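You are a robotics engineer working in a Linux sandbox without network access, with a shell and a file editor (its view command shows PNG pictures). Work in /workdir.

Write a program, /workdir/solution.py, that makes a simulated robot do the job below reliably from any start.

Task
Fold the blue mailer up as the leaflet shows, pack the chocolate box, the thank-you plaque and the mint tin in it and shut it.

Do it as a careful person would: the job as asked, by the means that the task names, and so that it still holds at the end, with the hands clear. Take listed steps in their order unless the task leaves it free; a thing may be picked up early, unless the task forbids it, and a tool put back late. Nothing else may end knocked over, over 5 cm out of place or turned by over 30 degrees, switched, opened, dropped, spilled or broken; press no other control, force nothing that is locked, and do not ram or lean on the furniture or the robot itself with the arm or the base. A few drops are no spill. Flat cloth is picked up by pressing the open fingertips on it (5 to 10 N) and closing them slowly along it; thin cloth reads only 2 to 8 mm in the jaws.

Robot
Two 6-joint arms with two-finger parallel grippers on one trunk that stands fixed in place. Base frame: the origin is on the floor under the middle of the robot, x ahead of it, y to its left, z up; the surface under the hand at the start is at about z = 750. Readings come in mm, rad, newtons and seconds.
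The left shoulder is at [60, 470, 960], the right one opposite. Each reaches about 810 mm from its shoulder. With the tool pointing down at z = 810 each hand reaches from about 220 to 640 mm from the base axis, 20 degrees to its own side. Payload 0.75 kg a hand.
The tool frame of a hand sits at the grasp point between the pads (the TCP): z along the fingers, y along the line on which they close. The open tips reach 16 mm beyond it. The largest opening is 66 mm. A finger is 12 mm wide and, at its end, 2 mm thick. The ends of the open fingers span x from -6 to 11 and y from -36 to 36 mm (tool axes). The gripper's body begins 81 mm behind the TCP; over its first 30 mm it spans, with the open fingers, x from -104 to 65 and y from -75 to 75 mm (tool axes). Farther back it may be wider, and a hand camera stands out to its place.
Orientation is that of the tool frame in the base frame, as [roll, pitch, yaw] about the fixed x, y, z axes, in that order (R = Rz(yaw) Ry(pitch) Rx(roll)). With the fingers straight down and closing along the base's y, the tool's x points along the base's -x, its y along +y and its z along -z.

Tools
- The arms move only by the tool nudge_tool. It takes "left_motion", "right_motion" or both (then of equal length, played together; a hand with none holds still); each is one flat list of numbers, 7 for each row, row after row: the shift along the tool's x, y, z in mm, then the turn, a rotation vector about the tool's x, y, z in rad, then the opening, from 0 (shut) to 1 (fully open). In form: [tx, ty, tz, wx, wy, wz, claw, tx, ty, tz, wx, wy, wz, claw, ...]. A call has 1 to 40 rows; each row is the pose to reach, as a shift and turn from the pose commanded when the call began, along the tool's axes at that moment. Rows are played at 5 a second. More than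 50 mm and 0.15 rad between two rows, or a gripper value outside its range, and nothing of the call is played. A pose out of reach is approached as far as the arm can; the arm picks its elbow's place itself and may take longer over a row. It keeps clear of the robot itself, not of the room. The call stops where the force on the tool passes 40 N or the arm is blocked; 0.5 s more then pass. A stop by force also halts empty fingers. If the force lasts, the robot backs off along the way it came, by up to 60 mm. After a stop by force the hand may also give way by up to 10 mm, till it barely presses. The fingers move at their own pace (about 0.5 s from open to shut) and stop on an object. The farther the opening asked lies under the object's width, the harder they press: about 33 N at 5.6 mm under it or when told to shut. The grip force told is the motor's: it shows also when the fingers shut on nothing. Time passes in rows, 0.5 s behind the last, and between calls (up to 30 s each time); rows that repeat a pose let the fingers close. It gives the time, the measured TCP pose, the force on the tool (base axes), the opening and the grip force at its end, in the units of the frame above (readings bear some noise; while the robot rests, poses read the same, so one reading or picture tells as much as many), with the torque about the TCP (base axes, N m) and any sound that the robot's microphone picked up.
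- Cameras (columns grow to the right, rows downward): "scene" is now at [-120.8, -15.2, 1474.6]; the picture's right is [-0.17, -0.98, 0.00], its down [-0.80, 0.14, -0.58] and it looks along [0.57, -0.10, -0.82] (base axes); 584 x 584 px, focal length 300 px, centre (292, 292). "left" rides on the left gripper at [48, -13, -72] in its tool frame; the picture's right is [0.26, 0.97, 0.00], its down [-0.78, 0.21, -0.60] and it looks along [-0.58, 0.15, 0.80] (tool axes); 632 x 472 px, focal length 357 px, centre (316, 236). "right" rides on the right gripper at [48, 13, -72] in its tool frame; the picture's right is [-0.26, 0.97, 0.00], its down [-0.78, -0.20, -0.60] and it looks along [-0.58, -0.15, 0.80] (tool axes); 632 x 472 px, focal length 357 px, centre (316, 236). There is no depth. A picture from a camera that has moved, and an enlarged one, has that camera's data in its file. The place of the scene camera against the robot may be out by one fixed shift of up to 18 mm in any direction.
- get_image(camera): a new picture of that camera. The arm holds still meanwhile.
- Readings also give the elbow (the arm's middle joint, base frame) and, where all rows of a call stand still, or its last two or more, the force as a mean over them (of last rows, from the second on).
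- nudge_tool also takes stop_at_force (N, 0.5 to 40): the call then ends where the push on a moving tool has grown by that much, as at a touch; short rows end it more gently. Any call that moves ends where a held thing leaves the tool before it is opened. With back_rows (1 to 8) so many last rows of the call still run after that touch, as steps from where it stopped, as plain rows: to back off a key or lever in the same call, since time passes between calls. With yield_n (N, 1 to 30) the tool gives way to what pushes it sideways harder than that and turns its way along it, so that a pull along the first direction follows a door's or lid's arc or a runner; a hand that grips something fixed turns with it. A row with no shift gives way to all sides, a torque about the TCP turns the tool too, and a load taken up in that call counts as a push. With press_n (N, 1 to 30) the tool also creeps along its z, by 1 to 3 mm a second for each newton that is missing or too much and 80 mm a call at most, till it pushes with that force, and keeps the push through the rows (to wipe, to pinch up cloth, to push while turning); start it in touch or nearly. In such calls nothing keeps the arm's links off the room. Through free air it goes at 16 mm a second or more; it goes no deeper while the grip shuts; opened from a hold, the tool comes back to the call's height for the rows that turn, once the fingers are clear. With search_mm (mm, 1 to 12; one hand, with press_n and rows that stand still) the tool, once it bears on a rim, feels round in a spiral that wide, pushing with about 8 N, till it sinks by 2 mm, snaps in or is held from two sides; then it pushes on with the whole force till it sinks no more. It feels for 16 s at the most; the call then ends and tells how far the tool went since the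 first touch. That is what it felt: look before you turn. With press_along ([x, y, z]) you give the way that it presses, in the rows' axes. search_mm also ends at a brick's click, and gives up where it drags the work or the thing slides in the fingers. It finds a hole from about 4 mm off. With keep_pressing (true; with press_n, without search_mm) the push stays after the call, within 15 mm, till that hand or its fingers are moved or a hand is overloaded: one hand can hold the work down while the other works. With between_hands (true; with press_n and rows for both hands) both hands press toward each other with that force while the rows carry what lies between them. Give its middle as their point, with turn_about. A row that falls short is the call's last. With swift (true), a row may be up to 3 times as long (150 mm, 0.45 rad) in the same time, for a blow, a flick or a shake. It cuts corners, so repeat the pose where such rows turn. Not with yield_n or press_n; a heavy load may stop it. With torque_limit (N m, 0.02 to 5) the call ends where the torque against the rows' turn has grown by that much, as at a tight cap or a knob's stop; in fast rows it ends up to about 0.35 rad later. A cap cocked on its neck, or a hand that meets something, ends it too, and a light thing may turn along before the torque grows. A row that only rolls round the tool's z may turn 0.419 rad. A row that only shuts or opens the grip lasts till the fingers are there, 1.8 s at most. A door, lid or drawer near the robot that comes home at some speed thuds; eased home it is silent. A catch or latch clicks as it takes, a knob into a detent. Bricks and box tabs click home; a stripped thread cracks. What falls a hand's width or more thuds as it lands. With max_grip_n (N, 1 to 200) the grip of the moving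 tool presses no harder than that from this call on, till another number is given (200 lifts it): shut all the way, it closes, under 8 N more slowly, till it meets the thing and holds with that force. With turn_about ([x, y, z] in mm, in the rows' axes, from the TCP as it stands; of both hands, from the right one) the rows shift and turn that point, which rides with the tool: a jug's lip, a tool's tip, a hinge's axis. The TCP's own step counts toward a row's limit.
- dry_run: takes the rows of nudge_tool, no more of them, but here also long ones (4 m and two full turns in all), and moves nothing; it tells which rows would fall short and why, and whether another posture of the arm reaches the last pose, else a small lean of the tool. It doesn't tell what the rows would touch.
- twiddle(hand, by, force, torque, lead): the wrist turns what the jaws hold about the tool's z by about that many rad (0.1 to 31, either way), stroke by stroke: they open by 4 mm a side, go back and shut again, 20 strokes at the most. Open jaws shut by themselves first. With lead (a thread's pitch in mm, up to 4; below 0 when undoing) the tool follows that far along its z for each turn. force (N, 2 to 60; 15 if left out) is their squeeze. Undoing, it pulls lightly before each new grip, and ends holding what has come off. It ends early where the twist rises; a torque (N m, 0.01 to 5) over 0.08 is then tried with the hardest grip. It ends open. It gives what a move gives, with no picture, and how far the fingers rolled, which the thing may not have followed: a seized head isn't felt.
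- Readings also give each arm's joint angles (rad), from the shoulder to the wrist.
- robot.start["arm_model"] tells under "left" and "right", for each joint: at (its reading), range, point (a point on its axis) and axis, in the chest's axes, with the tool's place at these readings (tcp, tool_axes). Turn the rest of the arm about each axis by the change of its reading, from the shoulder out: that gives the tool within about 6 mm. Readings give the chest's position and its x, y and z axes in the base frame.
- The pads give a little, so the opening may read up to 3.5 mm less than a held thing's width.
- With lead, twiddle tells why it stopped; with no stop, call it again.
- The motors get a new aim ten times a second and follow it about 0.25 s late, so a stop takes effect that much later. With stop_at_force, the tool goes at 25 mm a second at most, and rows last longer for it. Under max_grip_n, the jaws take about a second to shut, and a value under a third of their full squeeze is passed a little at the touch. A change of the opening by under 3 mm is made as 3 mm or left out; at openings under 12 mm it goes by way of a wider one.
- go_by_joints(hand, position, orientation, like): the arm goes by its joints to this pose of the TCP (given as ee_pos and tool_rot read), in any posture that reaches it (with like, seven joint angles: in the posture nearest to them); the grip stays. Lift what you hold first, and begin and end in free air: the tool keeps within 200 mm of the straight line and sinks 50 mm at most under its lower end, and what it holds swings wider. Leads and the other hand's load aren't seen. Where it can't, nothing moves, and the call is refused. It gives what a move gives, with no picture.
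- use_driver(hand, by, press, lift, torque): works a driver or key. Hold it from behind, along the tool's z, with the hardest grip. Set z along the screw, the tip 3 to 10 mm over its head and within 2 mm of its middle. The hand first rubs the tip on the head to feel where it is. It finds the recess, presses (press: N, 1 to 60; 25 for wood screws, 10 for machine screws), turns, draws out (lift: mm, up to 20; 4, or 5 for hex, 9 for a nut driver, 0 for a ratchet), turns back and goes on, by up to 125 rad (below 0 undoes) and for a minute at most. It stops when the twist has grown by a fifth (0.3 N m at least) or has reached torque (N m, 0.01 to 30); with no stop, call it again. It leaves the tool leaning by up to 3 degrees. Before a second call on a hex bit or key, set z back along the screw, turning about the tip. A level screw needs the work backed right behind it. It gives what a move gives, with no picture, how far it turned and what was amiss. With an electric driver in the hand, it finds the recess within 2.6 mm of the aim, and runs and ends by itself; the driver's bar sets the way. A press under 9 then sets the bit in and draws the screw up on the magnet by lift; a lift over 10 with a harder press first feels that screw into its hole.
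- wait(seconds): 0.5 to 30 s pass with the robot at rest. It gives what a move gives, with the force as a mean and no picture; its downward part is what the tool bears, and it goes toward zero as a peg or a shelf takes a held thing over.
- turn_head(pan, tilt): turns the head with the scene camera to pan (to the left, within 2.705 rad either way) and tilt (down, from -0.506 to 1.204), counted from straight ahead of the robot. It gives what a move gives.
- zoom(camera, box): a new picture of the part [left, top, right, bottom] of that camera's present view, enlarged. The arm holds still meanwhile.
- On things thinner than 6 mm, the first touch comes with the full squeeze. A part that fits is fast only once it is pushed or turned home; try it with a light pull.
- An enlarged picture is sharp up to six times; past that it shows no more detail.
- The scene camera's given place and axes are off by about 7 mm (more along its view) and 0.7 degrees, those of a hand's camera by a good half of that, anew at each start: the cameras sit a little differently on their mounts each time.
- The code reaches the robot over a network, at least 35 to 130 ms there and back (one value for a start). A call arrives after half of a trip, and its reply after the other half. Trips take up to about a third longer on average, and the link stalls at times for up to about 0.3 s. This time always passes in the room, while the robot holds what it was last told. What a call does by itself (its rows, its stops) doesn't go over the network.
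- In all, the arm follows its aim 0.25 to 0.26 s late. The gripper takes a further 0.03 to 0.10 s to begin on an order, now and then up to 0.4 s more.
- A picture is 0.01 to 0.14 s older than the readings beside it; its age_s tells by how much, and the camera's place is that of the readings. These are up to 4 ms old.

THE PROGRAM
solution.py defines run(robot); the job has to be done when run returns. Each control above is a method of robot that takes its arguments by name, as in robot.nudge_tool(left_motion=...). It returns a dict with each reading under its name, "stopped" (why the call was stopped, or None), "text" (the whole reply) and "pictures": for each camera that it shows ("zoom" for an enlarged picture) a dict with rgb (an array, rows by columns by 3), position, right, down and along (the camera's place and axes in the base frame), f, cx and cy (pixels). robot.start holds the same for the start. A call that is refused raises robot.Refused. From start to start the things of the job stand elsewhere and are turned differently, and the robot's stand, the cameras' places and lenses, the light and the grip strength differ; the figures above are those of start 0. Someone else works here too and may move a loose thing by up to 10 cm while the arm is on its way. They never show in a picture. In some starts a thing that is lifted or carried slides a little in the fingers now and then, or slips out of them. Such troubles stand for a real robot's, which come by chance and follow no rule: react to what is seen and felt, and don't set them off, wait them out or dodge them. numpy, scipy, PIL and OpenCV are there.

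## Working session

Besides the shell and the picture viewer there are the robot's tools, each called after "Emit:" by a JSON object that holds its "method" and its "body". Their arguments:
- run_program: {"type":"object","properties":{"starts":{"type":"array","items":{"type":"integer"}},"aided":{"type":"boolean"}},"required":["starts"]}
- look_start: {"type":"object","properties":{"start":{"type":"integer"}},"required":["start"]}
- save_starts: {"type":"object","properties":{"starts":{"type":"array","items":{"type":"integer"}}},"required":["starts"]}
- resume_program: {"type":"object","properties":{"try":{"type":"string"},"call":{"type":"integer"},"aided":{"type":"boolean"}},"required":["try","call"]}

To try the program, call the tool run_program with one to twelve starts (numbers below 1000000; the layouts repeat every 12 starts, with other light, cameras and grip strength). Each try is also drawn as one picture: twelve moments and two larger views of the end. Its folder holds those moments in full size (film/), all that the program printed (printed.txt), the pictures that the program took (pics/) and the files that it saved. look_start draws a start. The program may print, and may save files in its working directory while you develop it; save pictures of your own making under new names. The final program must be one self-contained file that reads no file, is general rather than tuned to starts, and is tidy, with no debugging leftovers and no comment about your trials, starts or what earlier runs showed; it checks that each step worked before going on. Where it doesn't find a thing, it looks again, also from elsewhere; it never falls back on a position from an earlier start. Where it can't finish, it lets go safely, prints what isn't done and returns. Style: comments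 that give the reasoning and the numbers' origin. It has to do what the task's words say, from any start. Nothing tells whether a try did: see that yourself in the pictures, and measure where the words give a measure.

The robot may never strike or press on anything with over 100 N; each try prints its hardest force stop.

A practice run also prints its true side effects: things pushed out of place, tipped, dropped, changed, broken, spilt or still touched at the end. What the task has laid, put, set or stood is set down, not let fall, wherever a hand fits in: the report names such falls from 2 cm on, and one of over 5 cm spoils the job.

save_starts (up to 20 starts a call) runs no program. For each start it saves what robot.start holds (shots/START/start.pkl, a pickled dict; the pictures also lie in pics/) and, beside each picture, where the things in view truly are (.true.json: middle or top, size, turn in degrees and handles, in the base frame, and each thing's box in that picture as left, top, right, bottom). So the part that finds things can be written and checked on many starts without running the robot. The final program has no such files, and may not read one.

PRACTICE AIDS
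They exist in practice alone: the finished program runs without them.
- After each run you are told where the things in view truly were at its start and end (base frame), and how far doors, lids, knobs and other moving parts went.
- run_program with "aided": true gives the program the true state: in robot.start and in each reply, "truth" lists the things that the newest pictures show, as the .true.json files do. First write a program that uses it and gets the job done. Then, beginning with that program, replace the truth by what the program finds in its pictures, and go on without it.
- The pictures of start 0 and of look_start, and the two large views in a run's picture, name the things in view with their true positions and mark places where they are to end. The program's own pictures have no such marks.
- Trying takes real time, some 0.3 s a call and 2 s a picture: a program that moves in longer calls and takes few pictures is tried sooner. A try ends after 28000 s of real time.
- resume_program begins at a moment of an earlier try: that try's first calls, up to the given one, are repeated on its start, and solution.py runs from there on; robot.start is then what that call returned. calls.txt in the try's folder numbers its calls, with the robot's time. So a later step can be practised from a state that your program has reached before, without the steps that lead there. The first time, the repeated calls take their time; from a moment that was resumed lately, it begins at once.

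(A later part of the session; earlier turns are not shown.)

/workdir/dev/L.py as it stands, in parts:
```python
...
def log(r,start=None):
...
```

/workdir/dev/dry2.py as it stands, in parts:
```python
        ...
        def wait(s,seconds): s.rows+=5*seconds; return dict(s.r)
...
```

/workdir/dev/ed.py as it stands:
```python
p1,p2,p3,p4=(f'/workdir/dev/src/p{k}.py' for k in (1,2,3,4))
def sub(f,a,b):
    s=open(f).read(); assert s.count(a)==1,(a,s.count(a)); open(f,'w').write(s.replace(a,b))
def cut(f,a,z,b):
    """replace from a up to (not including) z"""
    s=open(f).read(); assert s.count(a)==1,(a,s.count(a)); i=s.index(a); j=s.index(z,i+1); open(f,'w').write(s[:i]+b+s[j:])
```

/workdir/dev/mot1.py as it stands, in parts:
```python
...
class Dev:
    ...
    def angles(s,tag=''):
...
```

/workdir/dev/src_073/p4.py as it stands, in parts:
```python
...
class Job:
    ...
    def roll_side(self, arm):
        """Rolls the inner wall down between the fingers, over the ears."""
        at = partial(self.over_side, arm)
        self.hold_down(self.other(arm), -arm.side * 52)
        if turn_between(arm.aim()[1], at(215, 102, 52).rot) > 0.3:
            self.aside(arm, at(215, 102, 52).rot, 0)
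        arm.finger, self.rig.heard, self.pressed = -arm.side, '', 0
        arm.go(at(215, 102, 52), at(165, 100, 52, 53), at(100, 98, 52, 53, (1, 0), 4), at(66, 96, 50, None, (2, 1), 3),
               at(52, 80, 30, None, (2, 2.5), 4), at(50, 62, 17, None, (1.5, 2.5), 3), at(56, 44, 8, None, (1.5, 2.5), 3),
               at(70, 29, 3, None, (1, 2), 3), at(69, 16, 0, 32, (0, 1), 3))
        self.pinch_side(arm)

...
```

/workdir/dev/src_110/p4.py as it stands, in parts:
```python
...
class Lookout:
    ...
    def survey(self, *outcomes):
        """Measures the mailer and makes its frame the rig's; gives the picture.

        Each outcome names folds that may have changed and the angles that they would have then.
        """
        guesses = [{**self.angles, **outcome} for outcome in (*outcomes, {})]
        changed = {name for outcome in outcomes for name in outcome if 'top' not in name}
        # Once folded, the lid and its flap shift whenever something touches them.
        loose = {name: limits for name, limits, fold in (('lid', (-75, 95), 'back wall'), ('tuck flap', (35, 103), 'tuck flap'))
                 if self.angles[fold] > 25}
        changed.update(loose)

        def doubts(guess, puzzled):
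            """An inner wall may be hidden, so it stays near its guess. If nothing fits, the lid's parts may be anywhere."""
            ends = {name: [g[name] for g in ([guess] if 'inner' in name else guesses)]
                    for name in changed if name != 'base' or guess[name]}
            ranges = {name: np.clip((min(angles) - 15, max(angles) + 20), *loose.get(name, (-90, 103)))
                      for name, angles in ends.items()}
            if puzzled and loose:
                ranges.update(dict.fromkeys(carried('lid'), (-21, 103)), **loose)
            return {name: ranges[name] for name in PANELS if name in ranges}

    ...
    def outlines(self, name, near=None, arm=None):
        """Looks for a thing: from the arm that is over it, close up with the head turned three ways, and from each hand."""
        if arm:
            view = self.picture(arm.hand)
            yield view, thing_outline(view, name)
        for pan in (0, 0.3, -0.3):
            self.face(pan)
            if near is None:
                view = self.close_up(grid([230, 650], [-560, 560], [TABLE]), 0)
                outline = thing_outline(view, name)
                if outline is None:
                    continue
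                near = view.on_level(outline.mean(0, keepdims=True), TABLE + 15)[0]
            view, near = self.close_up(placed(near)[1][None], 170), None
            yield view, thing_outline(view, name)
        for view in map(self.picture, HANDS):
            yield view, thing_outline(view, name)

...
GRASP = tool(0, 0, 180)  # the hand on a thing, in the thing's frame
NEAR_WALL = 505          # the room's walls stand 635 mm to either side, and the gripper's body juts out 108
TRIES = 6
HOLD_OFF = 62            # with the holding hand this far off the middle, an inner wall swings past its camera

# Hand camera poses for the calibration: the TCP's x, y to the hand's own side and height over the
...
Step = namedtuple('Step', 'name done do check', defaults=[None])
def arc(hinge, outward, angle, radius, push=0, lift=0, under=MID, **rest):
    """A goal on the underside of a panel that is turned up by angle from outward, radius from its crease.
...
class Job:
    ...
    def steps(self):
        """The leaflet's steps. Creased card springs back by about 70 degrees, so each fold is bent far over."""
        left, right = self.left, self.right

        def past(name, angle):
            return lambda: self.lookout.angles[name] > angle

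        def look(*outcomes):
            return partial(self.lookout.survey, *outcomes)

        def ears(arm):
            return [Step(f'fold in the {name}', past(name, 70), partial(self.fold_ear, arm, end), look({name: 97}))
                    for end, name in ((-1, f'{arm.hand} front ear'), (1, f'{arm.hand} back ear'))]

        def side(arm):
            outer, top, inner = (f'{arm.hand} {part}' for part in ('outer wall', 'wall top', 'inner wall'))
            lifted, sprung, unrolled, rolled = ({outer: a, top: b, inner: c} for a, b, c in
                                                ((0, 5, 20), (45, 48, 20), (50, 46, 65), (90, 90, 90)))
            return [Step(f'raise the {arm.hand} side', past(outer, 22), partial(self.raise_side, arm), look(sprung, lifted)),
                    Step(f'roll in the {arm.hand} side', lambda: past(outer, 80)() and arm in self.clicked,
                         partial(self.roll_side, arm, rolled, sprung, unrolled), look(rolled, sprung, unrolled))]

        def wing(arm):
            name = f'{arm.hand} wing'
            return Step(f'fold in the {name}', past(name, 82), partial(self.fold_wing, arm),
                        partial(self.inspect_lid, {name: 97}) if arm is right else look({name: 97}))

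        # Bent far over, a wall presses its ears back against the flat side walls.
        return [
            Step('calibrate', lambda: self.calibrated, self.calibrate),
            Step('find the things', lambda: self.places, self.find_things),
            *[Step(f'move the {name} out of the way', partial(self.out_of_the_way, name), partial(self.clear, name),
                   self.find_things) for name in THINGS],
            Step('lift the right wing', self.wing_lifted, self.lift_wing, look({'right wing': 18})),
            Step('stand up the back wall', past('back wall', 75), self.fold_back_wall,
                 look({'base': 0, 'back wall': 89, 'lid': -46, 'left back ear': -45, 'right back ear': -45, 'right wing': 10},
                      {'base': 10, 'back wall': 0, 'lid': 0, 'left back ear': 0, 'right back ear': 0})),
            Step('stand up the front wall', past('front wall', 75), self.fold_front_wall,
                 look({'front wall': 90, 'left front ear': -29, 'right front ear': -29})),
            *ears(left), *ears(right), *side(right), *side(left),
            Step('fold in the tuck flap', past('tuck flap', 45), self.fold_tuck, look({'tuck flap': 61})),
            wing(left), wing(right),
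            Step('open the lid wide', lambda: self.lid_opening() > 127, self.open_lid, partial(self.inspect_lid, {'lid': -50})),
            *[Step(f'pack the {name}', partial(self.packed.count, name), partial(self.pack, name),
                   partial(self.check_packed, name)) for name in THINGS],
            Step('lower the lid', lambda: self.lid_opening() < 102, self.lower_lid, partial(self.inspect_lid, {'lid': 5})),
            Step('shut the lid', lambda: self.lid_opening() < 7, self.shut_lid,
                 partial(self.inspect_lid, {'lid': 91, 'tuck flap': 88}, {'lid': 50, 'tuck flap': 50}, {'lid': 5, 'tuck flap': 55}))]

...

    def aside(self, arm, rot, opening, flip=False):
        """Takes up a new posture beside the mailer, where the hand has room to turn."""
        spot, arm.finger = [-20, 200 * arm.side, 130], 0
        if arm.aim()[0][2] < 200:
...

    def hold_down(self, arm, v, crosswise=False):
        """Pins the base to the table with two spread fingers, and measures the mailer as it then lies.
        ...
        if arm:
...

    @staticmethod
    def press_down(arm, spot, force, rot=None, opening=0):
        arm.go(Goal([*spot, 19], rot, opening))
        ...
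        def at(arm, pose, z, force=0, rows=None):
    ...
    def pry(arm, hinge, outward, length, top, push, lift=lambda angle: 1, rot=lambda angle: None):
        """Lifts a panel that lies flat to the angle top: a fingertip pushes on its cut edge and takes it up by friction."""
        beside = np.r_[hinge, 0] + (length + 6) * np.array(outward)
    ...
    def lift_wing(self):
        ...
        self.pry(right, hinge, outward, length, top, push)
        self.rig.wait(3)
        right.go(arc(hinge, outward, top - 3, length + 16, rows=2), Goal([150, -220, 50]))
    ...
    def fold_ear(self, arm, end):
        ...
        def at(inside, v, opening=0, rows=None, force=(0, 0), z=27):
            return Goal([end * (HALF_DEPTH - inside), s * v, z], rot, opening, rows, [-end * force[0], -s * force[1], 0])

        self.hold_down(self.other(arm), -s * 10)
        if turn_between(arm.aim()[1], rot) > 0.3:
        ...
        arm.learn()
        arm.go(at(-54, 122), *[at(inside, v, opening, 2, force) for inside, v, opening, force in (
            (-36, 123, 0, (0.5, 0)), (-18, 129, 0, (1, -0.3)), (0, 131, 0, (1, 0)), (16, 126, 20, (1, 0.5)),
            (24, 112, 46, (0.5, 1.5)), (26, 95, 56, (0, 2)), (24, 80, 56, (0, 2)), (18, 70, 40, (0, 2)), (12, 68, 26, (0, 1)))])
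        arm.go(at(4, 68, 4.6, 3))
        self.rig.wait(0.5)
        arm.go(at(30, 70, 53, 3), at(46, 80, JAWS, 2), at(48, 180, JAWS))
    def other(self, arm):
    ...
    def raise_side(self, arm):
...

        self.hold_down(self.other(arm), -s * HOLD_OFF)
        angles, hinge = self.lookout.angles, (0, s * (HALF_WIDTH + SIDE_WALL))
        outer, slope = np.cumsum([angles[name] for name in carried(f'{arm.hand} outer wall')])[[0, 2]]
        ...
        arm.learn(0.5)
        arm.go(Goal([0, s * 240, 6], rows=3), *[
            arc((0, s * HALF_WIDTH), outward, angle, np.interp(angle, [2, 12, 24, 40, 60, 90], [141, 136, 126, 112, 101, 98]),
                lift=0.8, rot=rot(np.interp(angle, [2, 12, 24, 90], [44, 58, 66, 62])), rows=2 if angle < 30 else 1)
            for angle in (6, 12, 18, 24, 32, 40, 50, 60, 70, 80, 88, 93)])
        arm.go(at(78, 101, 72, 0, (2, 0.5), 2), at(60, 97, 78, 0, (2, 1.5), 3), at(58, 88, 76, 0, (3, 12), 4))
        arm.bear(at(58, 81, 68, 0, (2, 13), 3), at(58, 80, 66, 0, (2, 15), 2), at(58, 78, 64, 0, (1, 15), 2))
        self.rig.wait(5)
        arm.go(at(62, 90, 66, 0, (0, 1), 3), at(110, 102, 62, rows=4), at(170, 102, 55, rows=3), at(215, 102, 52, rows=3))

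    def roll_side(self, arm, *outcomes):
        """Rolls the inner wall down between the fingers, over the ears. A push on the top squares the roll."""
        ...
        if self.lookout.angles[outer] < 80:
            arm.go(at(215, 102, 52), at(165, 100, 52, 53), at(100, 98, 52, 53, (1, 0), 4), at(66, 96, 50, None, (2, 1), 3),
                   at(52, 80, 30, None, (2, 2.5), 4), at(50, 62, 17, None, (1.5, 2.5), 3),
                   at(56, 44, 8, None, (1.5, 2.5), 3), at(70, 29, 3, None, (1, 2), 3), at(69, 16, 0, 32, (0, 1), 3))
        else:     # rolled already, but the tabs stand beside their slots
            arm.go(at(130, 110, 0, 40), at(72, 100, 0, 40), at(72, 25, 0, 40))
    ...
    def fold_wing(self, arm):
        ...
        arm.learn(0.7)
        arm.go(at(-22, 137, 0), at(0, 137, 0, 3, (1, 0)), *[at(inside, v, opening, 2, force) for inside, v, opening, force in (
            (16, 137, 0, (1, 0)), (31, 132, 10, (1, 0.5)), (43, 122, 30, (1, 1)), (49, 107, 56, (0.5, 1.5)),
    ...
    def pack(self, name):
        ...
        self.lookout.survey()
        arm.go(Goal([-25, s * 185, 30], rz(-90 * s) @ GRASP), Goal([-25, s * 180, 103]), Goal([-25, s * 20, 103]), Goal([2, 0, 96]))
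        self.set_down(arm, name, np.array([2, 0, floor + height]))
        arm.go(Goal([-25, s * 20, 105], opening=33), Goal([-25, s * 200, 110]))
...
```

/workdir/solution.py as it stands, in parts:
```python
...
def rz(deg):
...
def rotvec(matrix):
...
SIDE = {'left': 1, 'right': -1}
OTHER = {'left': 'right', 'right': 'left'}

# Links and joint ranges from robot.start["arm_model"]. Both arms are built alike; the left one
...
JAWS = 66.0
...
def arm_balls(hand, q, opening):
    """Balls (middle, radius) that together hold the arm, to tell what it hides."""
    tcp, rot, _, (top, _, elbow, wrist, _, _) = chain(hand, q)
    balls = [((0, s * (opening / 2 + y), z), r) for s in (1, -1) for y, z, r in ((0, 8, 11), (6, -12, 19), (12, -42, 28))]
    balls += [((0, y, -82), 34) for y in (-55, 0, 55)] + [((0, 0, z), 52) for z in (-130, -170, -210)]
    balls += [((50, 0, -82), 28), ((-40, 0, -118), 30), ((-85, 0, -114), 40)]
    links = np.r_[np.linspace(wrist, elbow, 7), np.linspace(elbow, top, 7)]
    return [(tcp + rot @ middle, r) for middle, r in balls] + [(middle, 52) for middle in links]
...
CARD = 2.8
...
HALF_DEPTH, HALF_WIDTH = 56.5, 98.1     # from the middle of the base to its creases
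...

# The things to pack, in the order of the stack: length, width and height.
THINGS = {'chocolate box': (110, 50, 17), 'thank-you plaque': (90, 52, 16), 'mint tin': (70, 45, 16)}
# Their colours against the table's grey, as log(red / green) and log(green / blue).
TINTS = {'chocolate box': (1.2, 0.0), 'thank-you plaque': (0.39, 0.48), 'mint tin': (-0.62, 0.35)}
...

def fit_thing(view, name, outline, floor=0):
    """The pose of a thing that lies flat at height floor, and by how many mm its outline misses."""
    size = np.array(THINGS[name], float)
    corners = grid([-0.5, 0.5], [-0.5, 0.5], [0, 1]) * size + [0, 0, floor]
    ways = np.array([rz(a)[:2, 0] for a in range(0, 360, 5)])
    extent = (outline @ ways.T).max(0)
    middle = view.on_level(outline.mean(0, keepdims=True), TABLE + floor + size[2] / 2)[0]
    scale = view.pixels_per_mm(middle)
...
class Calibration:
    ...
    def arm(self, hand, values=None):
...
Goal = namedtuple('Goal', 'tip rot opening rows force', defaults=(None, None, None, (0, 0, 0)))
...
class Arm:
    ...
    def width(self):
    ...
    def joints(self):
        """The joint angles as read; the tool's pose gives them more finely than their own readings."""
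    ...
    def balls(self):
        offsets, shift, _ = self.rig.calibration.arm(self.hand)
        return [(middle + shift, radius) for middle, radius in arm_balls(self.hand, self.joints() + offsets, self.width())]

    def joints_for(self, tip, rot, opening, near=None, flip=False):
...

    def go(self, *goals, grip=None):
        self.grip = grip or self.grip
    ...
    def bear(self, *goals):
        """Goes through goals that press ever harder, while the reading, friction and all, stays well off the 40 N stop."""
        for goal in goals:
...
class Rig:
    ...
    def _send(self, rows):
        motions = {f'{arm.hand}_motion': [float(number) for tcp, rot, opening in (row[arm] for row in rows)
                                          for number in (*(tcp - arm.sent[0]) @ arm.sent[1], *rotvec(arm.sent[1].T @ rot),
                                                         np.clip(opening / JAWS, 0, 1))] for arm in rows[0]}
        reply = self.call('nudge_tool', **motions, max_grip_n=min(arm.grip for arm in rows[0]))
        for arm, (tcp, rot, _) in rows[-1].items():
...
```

```bash
cd /workdir && grep -n "OTHER" dev/*.py | head -3; cat > /tmp/tidy.py <<'E'
exec(open('/workdir/dev/ed.py').read())
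sub(p1,"OTHER = {'left': 'right', 'right': 'left'}\n","")
sub(p1,"""    balls = [((0, s * (opening / 2 + y), z), r) for s in (1, -1) for y, z, r in ((0, 8, 11), (6, -12, 19), (12, -42, 28))]
    balls += [((0, y, -82), 34) for y in (-55, 0, 55)] + [((0, 0, z), 52) for z in (-130, -170, -210)]
    balls += [((50, 0, -82), 28), ((-40, 0, -118), 30), ((-85, 0, -114), 40)]
""","""    finger = (0, 8, 11), (6, -12, 19), (12, -42, 28)
    balls = [((0, s * (opening / 2 + y), z), r) for s in (1, -1) for y, z, r in finger]
    balls += [((0, y, -82), 34) for y in (-55, 0, 55)] + [((0, 0, z), 52) for z in (-130, -170, -210)]     # the body
    balls += [((50, 0, -82), 28), ((-40, 0, -118), 30), ((-85, 0, -114), 40)]     # its camera and rear block
""")
sub(p1,"# The things to pack, in the order of the stack: length, width and height.","# The things to pack, the longest first as in the stack: their measured length, width and height.")
sub(p1,"# Their colours against the table's grey, as log(red / green) and log(green / blue).","# Their colours in a picture whose table is made grey, as log(red / green) and log(green / blue).")
sub(p2,'''def fit_thing(view, name, outline, floor=0):
    """The pose of a thing that lies flat at height floor, and by how many mm its outline misses."""''','''def fit_thing(view, name, outline):
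    """The pose of a thing that lies flat on the table, and by how many mm its outline misses."""''')
sub(p2," * size + [0, 0, floor]"," * size")
sub(p2,"TABLE + floor + size[2] / 2","TABLE + size[2] / 2")
sub(p3,"""        return [(middle + shift, radius) for middle, radius in arm_balls(self.hand, self.joints() + offsets, self.width())]
""","""        balls = arm_balls(self.hand, self.joints() + offsets, self.width())
        return [(middle + shift, radius) for middle, radius in balls]
""")
sub(p3,'"""Goes through goals that press ever harder, while the reading, friction and all, stays well off the 40 N stop."""','"""Goes through goals that press ever harder, as long as the reading stays well off the 40 N stop."""')
sub(p3,"""        motions = {f'{arm.hand}_motion': [float(number) for tcp, rot, opening in (row[arm] for row in rows)
                                          for number in (*(tcp - arm.sent[0]) @ arm.sent[1], *rotvec(arm.sent[1].T @ rot),
                                                         np.clip(opening / JAWS, 0, 1))] for arm in rows[0]}
""","""        motions = {f'{arm.hand}_motion': [number for row in rows for number in arm.as_row(*row[arm])] for arm in rows[0]}
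""".replace("for number in arm.as_row(*row[arm])] for arm in rows[0]}","for number in arm.as_row(*row[arm])]\n                   for arm in rows[0]}"))
sub(p3,'''    def go(self, *goals, grip=None):''','''    def as_row(self, tcp, rot, opening):
        origin, axes = self.sent
        return np.r_[(tcp - origin) @ axes, rotvec(axes.T @ rot), np.clip(opening / JAWS, 0, 1)].tolist()

    def go(self, *goals, grip=None):''')
sub(p4,"""        loose = {name: limits for name, limits, fold in (('lid', (-75, 95), 'back wall'), ('tuck flap', (35, 103), 'tuck flap'))
                 if self.angles[fold] > 25}
""","""        loose = {name: limits for name, limits, fold in (('lid', (-75, 95), 'back wall'),
                                                         ('tuck flap', (35, 103), 'tuck flap')) if self.angles[fold] > 25}
""".replace("""(('lid', (-75, 95), 'back wall'),
                                                         ('tuck flap', (35, 103), 'tuck flap')) if self.angles[fold] > 25}""","""(
            ('lid', (-75, 95), 'back wall'), ('tuck flap', (35, 103), 'tuck flap')) if self.angles[fold] > 25}"""))
sub(p4,'''"""An inner wall may be hidden, so it stays near its guess. If nothing fits, the lid's parts may be anywhere."""''','''"""An inner wall may be hidden, so it stays near its guess. If nothing fits, the lid may be anywhere."""''')
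sub(p4,'''"""Looks for a thing: from the arm that is over it, close up with the head turned three ways, and from each hand."""''','''"""Looks for a thing: from the arm that is over it, with the head turned three ways, and from each hand."""''')
cut(p4,"        def side(arm):","        def wing(arm):","""        def side(arm):
            outer, top, inner = (f'{arm.hand} {part}' for part in ('outer wall', 'wall top', 'inner wall'))
            lifted, sprung, unrolled, rolled = ({outer: a, top: b, inner: c} for a, b, c in
                                                ((0, 5, 20), (45, 48, 20), (50, 46, 65), (90, 90, 90)))
            return [Step(f'raise the {arm.hand} side', past(outer, 22), partial(self.raise_side, arm),
                         look(sprung, lifted)),
                    Step(f'roll in the {arm.hand} side', lambda: past(outer, 80)() and arm in self.clicked,
                         partial(self.roll_side, arm, rolled, sprung, unrolled), look(rolled, sprung, unrolled))]

""")
sub(p4,"""            return partial(self.lookout.survey, *outcomes)

""","""            return partial(self.lookout.survey, *outcomes)

        def inspect(*outcomes):
            return partial(self.inspect_lid, *outcomes)

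""")
sub(p4,"""            return Step(f'fold in the {name}', past(name, 82), partial(self.fold_wing, arm),
                        partial(self.inspect_lid, {name: 97}) if arm is right else look({name: 97}))

        # Bent far over, a wall presses its ears back against the flat side walls.
""","""            return Step(f'fold in the {name}', past(name, 82), partial(self.fold_wing, arm),
                        (inspect if arm is right else look)({name: 97}))

        # Bent far over, a wall presses its ears back against the flat side walls.
        standing = {'base': 0, 'back wall': 89, 'lid': -46, 'left back ear': -45, 'right back ear': -45, 'right wing': 10}
        tipped = {'base': 10, 'back wall': 0, 'lid': 0, 'left back ear': 0, 'right back ear': 0}
""".replace("'right back ear': -45, 'right wing': 10}","'right back ear': -45,\n                    'right wing': 10}"))
cut(p4,"            Step('stand up the back wall'","            Step('stand up the front wall'","""            Step('stand up the back wall', past('back wall', 75), self.fold_back_wall, look(standing, tipped)),
""")
sub(p4,"self.open_lid, partial(self.inspect_lid, {'lid': -50})),","self.open_lid, inspect({'lid': -50})),")
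sub(p4,"self.lower_lid, partial(self.inspect_lid, {'lid': 5})),","self.lower_lid, inspect({'lid': 5})),")
sub(p4,"partial(self.inspect_lid, {'lid': 91,","inspect({'lid': 91,")
sub(p4,'''        """The leaflet's steps. Creased card springs back by about 70 degrees, so each fold is bent far over."""''','''        """The leaflet's steps, each with the angles to look for afterwards.

        Creased card springs back by about 70 degrees, so each fold is bent far over.
        """''')
sub(p4,"""    def aside(self, arm, rot, opening, flip=False):""","""    @staticmethod
    def aside(arm, rot, opening, flip=False):""")
sub(p4,'''"""Lifts a panel that lies flat to the angle top: a fingertip pushes on its cut edge and takes it up by friction."""''','''"""Lifts a flat panel to the angle top: a fingertip pushes on its cut edge and takes it up by friction."""''')
sub(p4,"""            return Goal([end * (HALF_DEPTH - inside), s * v, z], rot, opening, rows, [-end * force[0], -s * force[1], 0])
""","""            return Goal([end * (HALF_DEPTH - inside), s * v, z], rot, opening, rows,
                        [-end * force[0], -s * force[1], 0])
""")
sub(p4,"""        arm.go(at(-54, 122), *[at(inside, v, opening, 2, force) for inside, v, opening, force in (
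            (-36, 123, 0, (0.5, 0)), (-18, 129, 0, (1, -0.3)), (0, 131, 0, (1, 0)), (16, 126, 20, (1, 0.5)),
            (24, 112, 46, (0.5, 1.5)), (26, 95, 56, (0, 2)), (24, 80, 56, (0, 2)), (18, 70, 40, (0, 2)), (12, 68, 26, (0, 1)))])
        arm.go(at(4, 68, 4.6, 3))
""","""        # The fingertip circles the ear's crease at about 30 mm, within the ear's 50.
        way = ((-36, 123, 0, (0.5, 0)), (-18, 129, 0, (1, -0.3)), (0, 131, 0, (1, 0)), (16, 126, 20, (1, 0.5)),
               (24, 112, 46, (0.5, 1.5)), (26, 95, 56, (0, 2)), (24, 80, 56, (0, 2)), (18, 70, 40, (0, 2)),
               (12, 68, 26, (0, 1)))
        arm.go(at(-54, 122), *[at(inside, v, opening, 2, force) for inside, v, opening, force in way])
        arm.go(at(4, 68, PINCH, 3))
""")
sub(p4,"TRIES = 6\n","TRIES = 6\nPINCH = 2 * CARD - 1     # an opening that creases two layers of card without crushing them\n")
cut(p4,"        arm.go(Goal([0, s * 240, 6], rows=3), *[","        arm.go(at(78, 101, 72","""        arm.go(Goal([0, s * 240, 6], rows=3),
               *[from_below(angle) for angle in (6, 12, 18, 24, 32, 40, 50, 60, 70, 80, 88, 93)])
        # The inner wall is led down inside, and the fingers' flank then presses the whole side flat.
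""")
sub(p4,"""        self.hold_down(self.other(arm), -s * HOLD_OFF)
        angles, hinge""","""        def from_below(angle):     # the fingertip works its way in under the side as the table gives it room
            radius = np.interp(angle, [2, 12, 24, 40, 60, 90], [141, 136, 126, 112, 101, 98])
            return arc((0, s * HALF_WIDTH), outward, angle, radius, lift=0.8, rows=2 if angle < 30 else 1,
                       rot=rot(np.interp(angle, [2, 12, 24, 90], [44, 58, 66, 62])))

        self.hold_down(self.other(arm), -s * HOLD_OFF)
        angles, hinge""")
sub(p4,"""        arm.go(at(62, 90, 66, 0, (0, 1), 3), at(110, 102, 62, rows=4), at(170, 102, 55, rows=3), at(215, 102, 52, rows=3))
""","""        arm.go(at(62, 90, 66, 0, (0, 1), 3), at(110, 102, 62, rows=4), at(170, 102, 55, rows=3),
               at(215, 102, 52, rows=3))
""")
sub(p4,"""            arm.go(at(215, 102, 52), at(165, 100, 52, 53), at(100, 98, 52, 53, (1, 0), 4), at(66, 96, 50, None, (2, 1), 3),
                   at(52, 80, 30, None, (2, 2.5), 4), at(50, 62, 17, None, (1.5, 2.5), 3),
""","""            arm.go(at(215, 102, 52), at(165, 100, 52, 53), at(100, 98, 52, 53, (1, 0), 4),
                   at(66, 96, 50, None, (2, 1), 3), at(52, 80, 30, None, (2, 2.5), 4), at(50, 62, 17, None, (1.5, 2.5), 3),
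""".replace("at(52, 80, 30, None, (2, 2.5), 4), at(50, 62, 17, None, (1.5, 2.5), 3),\n","at(52, 80, 30, None, (2, 2.5), 4),\n                   at(50, 62, 17, None, (1.5, 2.5), 3),\n"))
sub(p4,"""                   at(50, 62, 17, None, (1.5, 2.5), 3),
                   at(56, 44, 8, None, (1.5, 2.5), 3), at(70, 29, 3, None, (1, 2), 3), at(69, 16, 0, 32, (0, 1), 3))
""","""                   at(50, 62, 17, None, (1.5, 2.5), 3), at(56, 44, 8, None, (1.5, 2.5), 3),
                   at(70, 29, 3, None, (1, 2), 3), at(69, 16, 0, 32, (0, 1), 3))
""")
cut(p4,"        arm.go(at(-22, 137, 0), at(0, 137, 0, 3, (1, 0))","        self.rig.wait(3)","""        # The fingertip circles the wing's crease at about 50 mm, within the wing's 65.
        way = ((16, 137, 0, (1, 0)), (31, 132, 10, (1, 0.5)), (43, 122, 30, (1, 1)), (49, 107, 56, (0.5, 1.5)),
               (42, 90, 64, (0, 2.3)), (33, 74, 56, (0, 2.5)), (22, 62, 40, (0, 2)), (14, 58, 26, (0, 1)))
        arm.go(at(-22, 137, 0), at(0, 137, 0, 3, (1, 0)),
               *[at(inside, v, opening, 2, force) for inside, v, opening, force in way])
        arm.go(at(4, 58, PINCH, 3))
""")
sub(p4,"""        arm.go(Goal([-25, s * 185, 30], rz(-90 * s) @ GRASP), Goal([-25, s * 180, 103]), Goal([-25, s * 20, 103]), Goal([2, 0, 96]))
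""","""        arm.go(Goal([-25, s * 185, 30], rz(-90 * s) @ GRASP), Goal([-25, s * 180, 103]),     # the walls are 78 high
               Goal([-25, s * 20, 103]), Goal([2, 0, 96]))
""")
E
python3 /tmp/tidy.py && python3 dev/build.py final && awk 'length>120{print FNR": "length": "$0}' solution.py; cp dev/src/p4.py /tmp/p4new.py; time python3 dev/dry2.py 2>&1 | tail -15
```

```text
dev/dry2.py:36:                C=cloud(h,P,R,s.r[h+'_width']); o=OTHER[h]
0 [13.8  0.   8.9] undone [] 381 calls 3722.0 rows 133 pics
1 [ 6.9 12.   8.9] undone [] 382 calls 3710.0 rows 133 pics
2 [-6.9 12.   8.9] undone [] 382 calls 3673.0 rows 133 pics
3 [-7.8  0.   8.9] undone [] 381 calls 3722.0 rows 133 pics
4 [ -6.9 -12.    8.9] undone [] 380 calls 3700.0 rows 133 pics
5 [  6.9 -12.    8.9] undone [] 382 calls 3682.0 rows 133 pics
6 [12.   6.9 -3.9] undone [] 382 calls 3695.0 rows 133 pics
7 [ 0.  13.8 -3.9] undone [] 381 calls 3698.0 rows 133 pics
8 [-7.8  6.9 -3.9] undone [] 381 calls 3699.0 rows 133 pics
9 [-7.8 -6.9 -3.9] undone [] 382 calls 3676.0 rows 133 pics
10 [ -0.  -13.8  -3.9] undone [] 382 calls 3695.0 rows 133 pics
11 [12.  -6.9 -3.9] undone [] 381 calls 3680.0 rows 133 pics
real	0m30.813s
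user	0m29.523s
sys	0m0.234s
```

```bash
cd /workdir && sed -i "s/o=OTHER\[h\]/o={'left':'right','right':'left'}[h]/" dev/dry2.py && grep -n "OTHER" dev/tail.py dev/L.py; python3 - <<'E'
exec(open('/workdir/dev/ed.py').read())
sub(p4,"# The inner wall is led down inside, and the fingers' flank then presses the whole side flat.","# The inner wall is laid over, and the finger's flank presses the top onto the ears till it has creased.")
sub(p4,"at about 50 mm, within the wing's 65.","at 35 to 55 mm, within the wing's 65.")
E
python3 dev/build.py final && cp -r dev/src dev/src_111 && awk 'length>120{print FNR": "length": "$0}' solution.py
```

```text
(no output)
```

Emit:
{"method": "run_program", "body": {"starts": [120,121,122,123,124,125,126,127,128,129,130,131]}}

```text
start 120: the program ran to its end; ended at 1167 s after 540 calls; force stops 0; side effects: none; picture: runs/111_start120/film.png
truly, at the start (base frame, mm): blue mailer middle [266.0, -38.0, 751.0], turned -91.0 degrees; chocolate box middle [468.0, 252.0, 758.0], turned -97.0 degrees; blue mailer inside top [270.0, -38.0, 753.0], turned -91.0 degrees; thank-you plaque middle [321.0, -409.0, 758.0], turned -100.0 degrees; mint tin middle [508.0, -266.0, 758.0], turned -116.0 degrees; blue mailer right inner wall middle [264.0, -255.0, 751.0], turned to 0.0 degrees (shut 90.0, open 0.0); blue mailer right wall top middle [264.0, -215.0, 751.0], turned to 0.0 degrees (shut 90.0, open 0.0); blue mailer right outer wall middle [265.0, -174.0, 751.0], turned to -0.0 degrees (shut 90.0, open 0.0); blue mailer right back ear middle [357.0, -159.0, 751.0], turned to 0.0 degrees (shut 90.0, open 0.0); blue mailer right lid wing middle [451.0, -155.0, 751.0], turned to 0.0 degrees (shut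 90.0, open 0.0); blue mailer left outer wall middle [268.0, 98.0, 751.0], turned to -0.0 degrees (shut 90.0, open 0.0); blue mailer left back ear middle [360.0, 81.0, 751.0], turned to 0.0 degrees (shut 90.0, open 0.0); blue mailer left wall top middle [268.0, 139.0, 751.0], turned to 0.0 degrees (shut 90.0, open 0.0); blue mailer left inner wall middle [269.0, 179.0, 751.0], turned to 0.0 degrees (shut 90.0, open 0.0); blue mailer back wall middle [360.0, -39.0, 751.0], turned to -0.0 degrees (shut 90.0, open 0.0); blue mailer left lid wing middle [454.0, 75.0, 751.0], turned to 0.0 degrees (shut 90.0, open 0.0)
truly, at the end (base frame, mm): blue mailer middle [396.0, -3.0, 751.0], turned -83.0 degrees; blue mailer left wall top middle [384.0, 91.0, 827.0], turned to 87.7 degrees (shut 90.0, open 0.0); blue mailer right wall top middle [409.0, -98.0, 827.0], turned to 89.1 degrees (shut 90.0, open 0.0); blue mailer left outer wall middle [384.0, 94.0, 789.0], turned to 89.6 degrees (shut 90.0, open 0.0); blue mailer left front ear middle [353.0, 87.0, 788.0], turned to 89.5 degrees (shut 90.0, open 0.0); blue mailer right front ear middle [377.0, -102.0, 788.0], turned to 89.5 degrees (shut 90.0, open 0.0); blue mailer left inner wall middle [385.0, 87.0, 790.0], turned to 91.7 degrees (shut 90.0, open 0.0); blue mailer left lid wing middle [388.0, 79.0, 797.0], turned to 98.5 degrees (shut 90.0, open 0.0); blue mailer right outer wall middle [409.0, -101.0, 789.0], turned to 89.6 degrees (shut 90.0, open 0.0); blue mailer right inner wall middle [408.0, -94.0, 790.0], turned to 90.3 degrees (shut 90.0, open 0.0); blue mailer right lid wing middle [409.0, -85.0, 797.0], turned to 98.5 degrees (shut 90.0, open 0.0); mailer leaflet middle [720.0, 376.0, 883.0], turned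 -78.0 degrees
truly, parts that move: blue mailer right inner wall turns from 90 (shut) to 0 (open) degrees: 0 at the start, -0.1 to 109.8 on the way, 90.3 at the end; blue mailer right wall top turns from 90 (shut) to 0 (open) degrees: 0 at the start, -1.6 to 98.2 on the way, 89.1 at the end; blue mailer right outer wall turns from 90 (shut) to 0 (open) degrees: -0 at the start, -0 to 90.5 on the way, 89.6 at the end; blue mailer right back ear turns from 90 (shut) to 0 (open) degrees: 0 at the start, -78.8 to 172 on the way, 89.5 at the end; blue mailer right lid wing turns from 90 (shut) to 0 (open) degrees: 0 at the start, -2.3 to 172 on the way, 98.5 at the end; blue mailer left outer wall turns from 90 (shut) to 0 (open) degrees: -0 at the start, -0 to 90.3 on the way, 89.6 at the end; blue mailer left back ear turns from 90 (shut) to 0 (open) degrees: 0 at the start, -78.8 to 172 on the way, 89.5 at the end; blue mailer left wall top turns from 90 (shut) to 0 (open) degrees: 0 at the start, 0 to 99.3 on the way, 87.7 at the end
move the thank-you plaque out of the way: stopped in row 1 (right hand): the held thing left the tool; the commanded pose is now the measured one
The mailer is folded, packed and shut.

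start 121: the program ran to its end; ended at 1242 s after 560 calls; force stops 0; side effects: none; picture: runs/111_start121/film.png
truly, at the start (base frame, mm): blue mailer middle [282.0, 7.0, 751.0], turned -85.0 degrees; chocolate box middle [434.0, 357.0, 758.0], turned -63.0 degrees; blue mailer inside top [286.0, 7.0, 753.0], turned -85.0 degrees; thank-you plaque middle [306.0, -408.0, 758.0], turned -112.0 degrees; mint tin middle [441.0, -239.0, 758.0], turned -85.0 degrees; blue mailer back wall middle [376.0, 15.0, 751.0], turned to -0.0 degrees (shut 90.0, open 0.0); blue mailer left back ear middle [364.0, 135.0, 751.0], turned to 0.0 degrees (shut 90.0, open 0.0); blue mailer left outer wall middle [270.0, 143.0, 751.0], turned to -0.0 degrees (shut 90.0, open 0.0); blue mailer lid middle [468.0, 23.0, 751.0], turned to -0.0 degrees (shut 90.0, open 0.0); blue mailer left lid wing middle [457.0, 138.0, 751.0], turned to 0.0 degrees (shut 90.0, open 0.0); blue mailer left wall top middle [267.0, 183.0, 751.0], turned to 0.0 degrees (shut 90.0, open 0.0); blue mailer right back ear middle [385.0, -105.0, 751.0], turned to 0.0 degrees (shut 90.0, open 0.0); blue mailer front wall middle [189.0, -1.0, 751.0], turned to -0.0 degrees (shut 90.0, open 0.0); blue mailer left inner wall middle [263.0, 223.0, 751.0], turned to 0.0 degrees (shut 90.0, open 0.0); blue mailer right outer wall middle [294.0, -128.0, 751.0], turned to -0.0 degrees (shut 90.0, open 0.0); blue mailer right lid wing middle [477.0, -91.0, 751.0], turned to 0.0 degrees (shut 90.0, open 0.0)
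truly, at the end (base frame, mm): blue mailer middle [391.0, -1.0, 751.0], turned -82.0 degrees; blue mailer left wall top middle [377.0, 93.0, 827.0], turned to 89.3 degrees (shut 90.0, open 0.0); blue mailer right wall top middle [404.0, -96.0, 827.0], turned to 88.2 degrees (shut 90.0, open 0.0); blue mailer right front ear middle [373.0, -100.0, 788.0], turned to 89.5 degrees (shut 90.0, open 0.0); blue mailer left outer wall middle [377.0, 96.0, 789.0], turned to 89.6 degrees (shut 90.0, open 0.0); blue mailer left front ear middle [346.0, 88.0, 788.0], turned to 89.5 degrees (shut 90.0, open 0.0); blue mailer left inner wall middle [378.0, 89.0, 790.0], turned to 90.1 degrees (shut 90.0, open 0.0); blue mailer right outer wall middle [405.0, -99.0, 789.0], turned to 89.6 degrees (shut 90.0, open 0.0); blue mailer left lid wing middle [381.0, 81.0, 797.0], turned to 98.6 degrees (shut 90.0, open 0.0); blue mailer right inner wall middle [404.0, -92.0, 790.0], turned to 91.2 degrees (shut 90.0, open 0.0); blue mailer right lid wing middle [405.0, -83.0, 797.0], turned to 98.7 degrees (shut 90.0, open 0.0)
truly, parts that move: blue mailer back wall turns from 90 (shut) to 0 (open) degrees: -0 at the start, -0.1 to 162 on the way, 91 at the end; blue mailer left back ear turns from 90 (shut) to 0 (open) degrees: 0 at the start, -78.8 to 172 on the way, 89.5 at the end; blue mailer left outer wall turns from 90 (shut) to 0 (open) degrees: -0 at the start, -0 to 90.4 on the way, 89.6 at the end; blue mailer lid turns from 90 (shut) to 0 (open) degrees: -0 at the start, -84.1 to 91.4 on the way, 91.4 at the end; blue mailer left lid wing turns from 90 (shut) to 0 (open) degrees: 0 at the start, 0 to 172 on the way, 98.6 at the end; blue mailer left wall top turns from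 90 (shut) to 0 (open) degrees: 0 at the start, -0.7 to 99.5 on the way, 89.3 at the end; blue mailer right back ear turns from 90 (shut) to 0 (open) degrees: 0 at the start, -78.8 to 172 on the way, 89.5 at the end; blue mailer front wall turns from 90 (shut) to 0 (open) degrees: -0 at the start, -0 to 153.7 on the way, 89.3 at the end
The mailer is folded, packed and shut.

start 122: the program ran to its end; ended at 1265 s after 568 calls; force stops 0; side effects: none; picture: runs/111_start122/film.png
truly, at the start (base frame, mm): blue mailer middle [346.0, -65.0, 751.0], turned -74.0 degrees; chocolate box middle [434.0, 375.0, 758.0], turned -63.0 degrees; blue mailer inside top [350.0, -64.0, 753.0], turned -74.0 degrees; thank-you plaque middle [287.0, -351.0, 758.0], turned -83.0 degrees; mint tin middle [449.0, -361.0, 758.0], turned -79.0 degrees; blue mailer right inner wall middle [405.0, -274.0, 751.0], turned to 0.0 degrees (shut 90.0, open 0.0); blue mailer right wall top middle [394.0, -235.0, 751.0], turned to 0.0 degrees (shut 90.0, open 0.0); blue mailer right outer wall middle [383.0, -196.0, 751.0], turned to -0.0 degrees (shut 90.0, open 0.0); blue mailer right back ear middle [468.0, -155.0, 751.0], turned to 0.0 degrees (shut 90.0, open 0.0); blue mailer left outer wall middle [309.0, 66.0, 751.0], turned to -0.0 degrees (shut 90.0, open 0.0); blue mailer left back ear middle [402.0, 76.0, 751.0], turned to 0.0 degrees (shut 90.0, open 0.0); blue mailer left wall top middle [297.0, 105.0, 751.0], turned to 0.0 degrees (shut 90.0, open 0.0); blue mailer left inner wall middle [286.0, 144.0, 751.0], turned to 0.0 degrees (shut 90.0, open 0.0); blue mailer right front ear middle [290.0, -206.0, 751.0], turned to -0.0 degrees (shut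 90.0, open 0.0); blue mailer right lid wing middle [556.0, -125.0, 751.0], turned to 0.0 degrees (shut 90.0, open 0.0); blue mailer left front ear middle [224.0, 25.0, 751.0], turned to -0.0 degrees (shut 90.0, open 0.0)
truly, at the end (base frame, mm): blue mailer middle [390.0, 5.0, 751.0], turned -82.0 degrees; blue mailer left wall top middle [377.0, 99.0, 827.0], turned to 89.5 degrees (shut 90.0, open 0.0); mailer leaflet middle [657.0, 387.0, 883.0], turned -82.0 degrees; blue mailer right wall top middle [403.0, -89.0, 827.0], turned to 87.7 degrees (shut 90.0, open 0.0); blue mailer left outer wall middle [377.0, 103.0, 789.0], turned to 89.6 degrees (shut 90.0, open 0.0); blue mailer left front ear middle [346.0, 95.0, 788.0], turned to 89.5 degrees (shut 90.0, open 0.0); blue mailer left inner wall middle [378.0, 95.0, 790.0], turned to 89.9 degrees (shut 90.0, open 0.0); blue mailer right front ear middle [372.0, -94.0, 788.0], turned to 89.5 degrees (shut 90.0, open 0.0); blue mailer left lid wing middle [381.0, 87.0, 797.0], turned to 98.8 degrees (shut 90.0, open 0.0); blue mailer right outer wall middle [403.0, -93.0, 789.0], turned to 89.6 degrees (shut 90.0, open 0.0); blue mailer right inner wall middle [402.0, -86.0, 790.0], turned to 91.8 degrees (shut 90.0, open 0.0); blue mailer right lid wing middle [403.0, -77.0, 797.0], turned to 98.8 degrees (shut 90.0, open 0.0)
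truly, parts that move: blue mailer right inner wall turns from 90 (shut) to 0 (open) degrees: 0 at the start, -0.1 to 109.7 on the way, 91.8 at the end; blue mailer right wall top turns from 90 (shut) to 0 (open) degrees: 0 at the start, -1.7 to 92.5 on the way, 87.7 at the end; blue mailer right outer wall turns from 90 (shut) to 0 (open) degrees: -0 at the start, -0 to 91 on the way, 89.6 at the end; blue mailer right back ear turns from 90 (shut) to 0 (open) degrees: 0 at the start, -78.9 to 172 on the way, 89.5 at the end; blue mailer left outer wall turns from 90 (shut) to 0 (open) degrees: -0 at the start, -0 to 90.4 on the way, 89.6 at the end; blue mailer left back ear turns from 90 (shut) to 0 (open) degrees: 0 at the start, -78.9 to 172 on the way, 89.6 at the end; blue mailer left wall top turns from 90 (shut) to 0 (open) degrees: 0 at the start, 0 to 99.4 on the way, 89.5 at the end; blue mailer left inner wall turns from 90 (shut) to 0 (open) degrees: 0 at the start, -0.1 to 109.5 on the way, 89.9 at the end
The mailer is folded, packed and shut.

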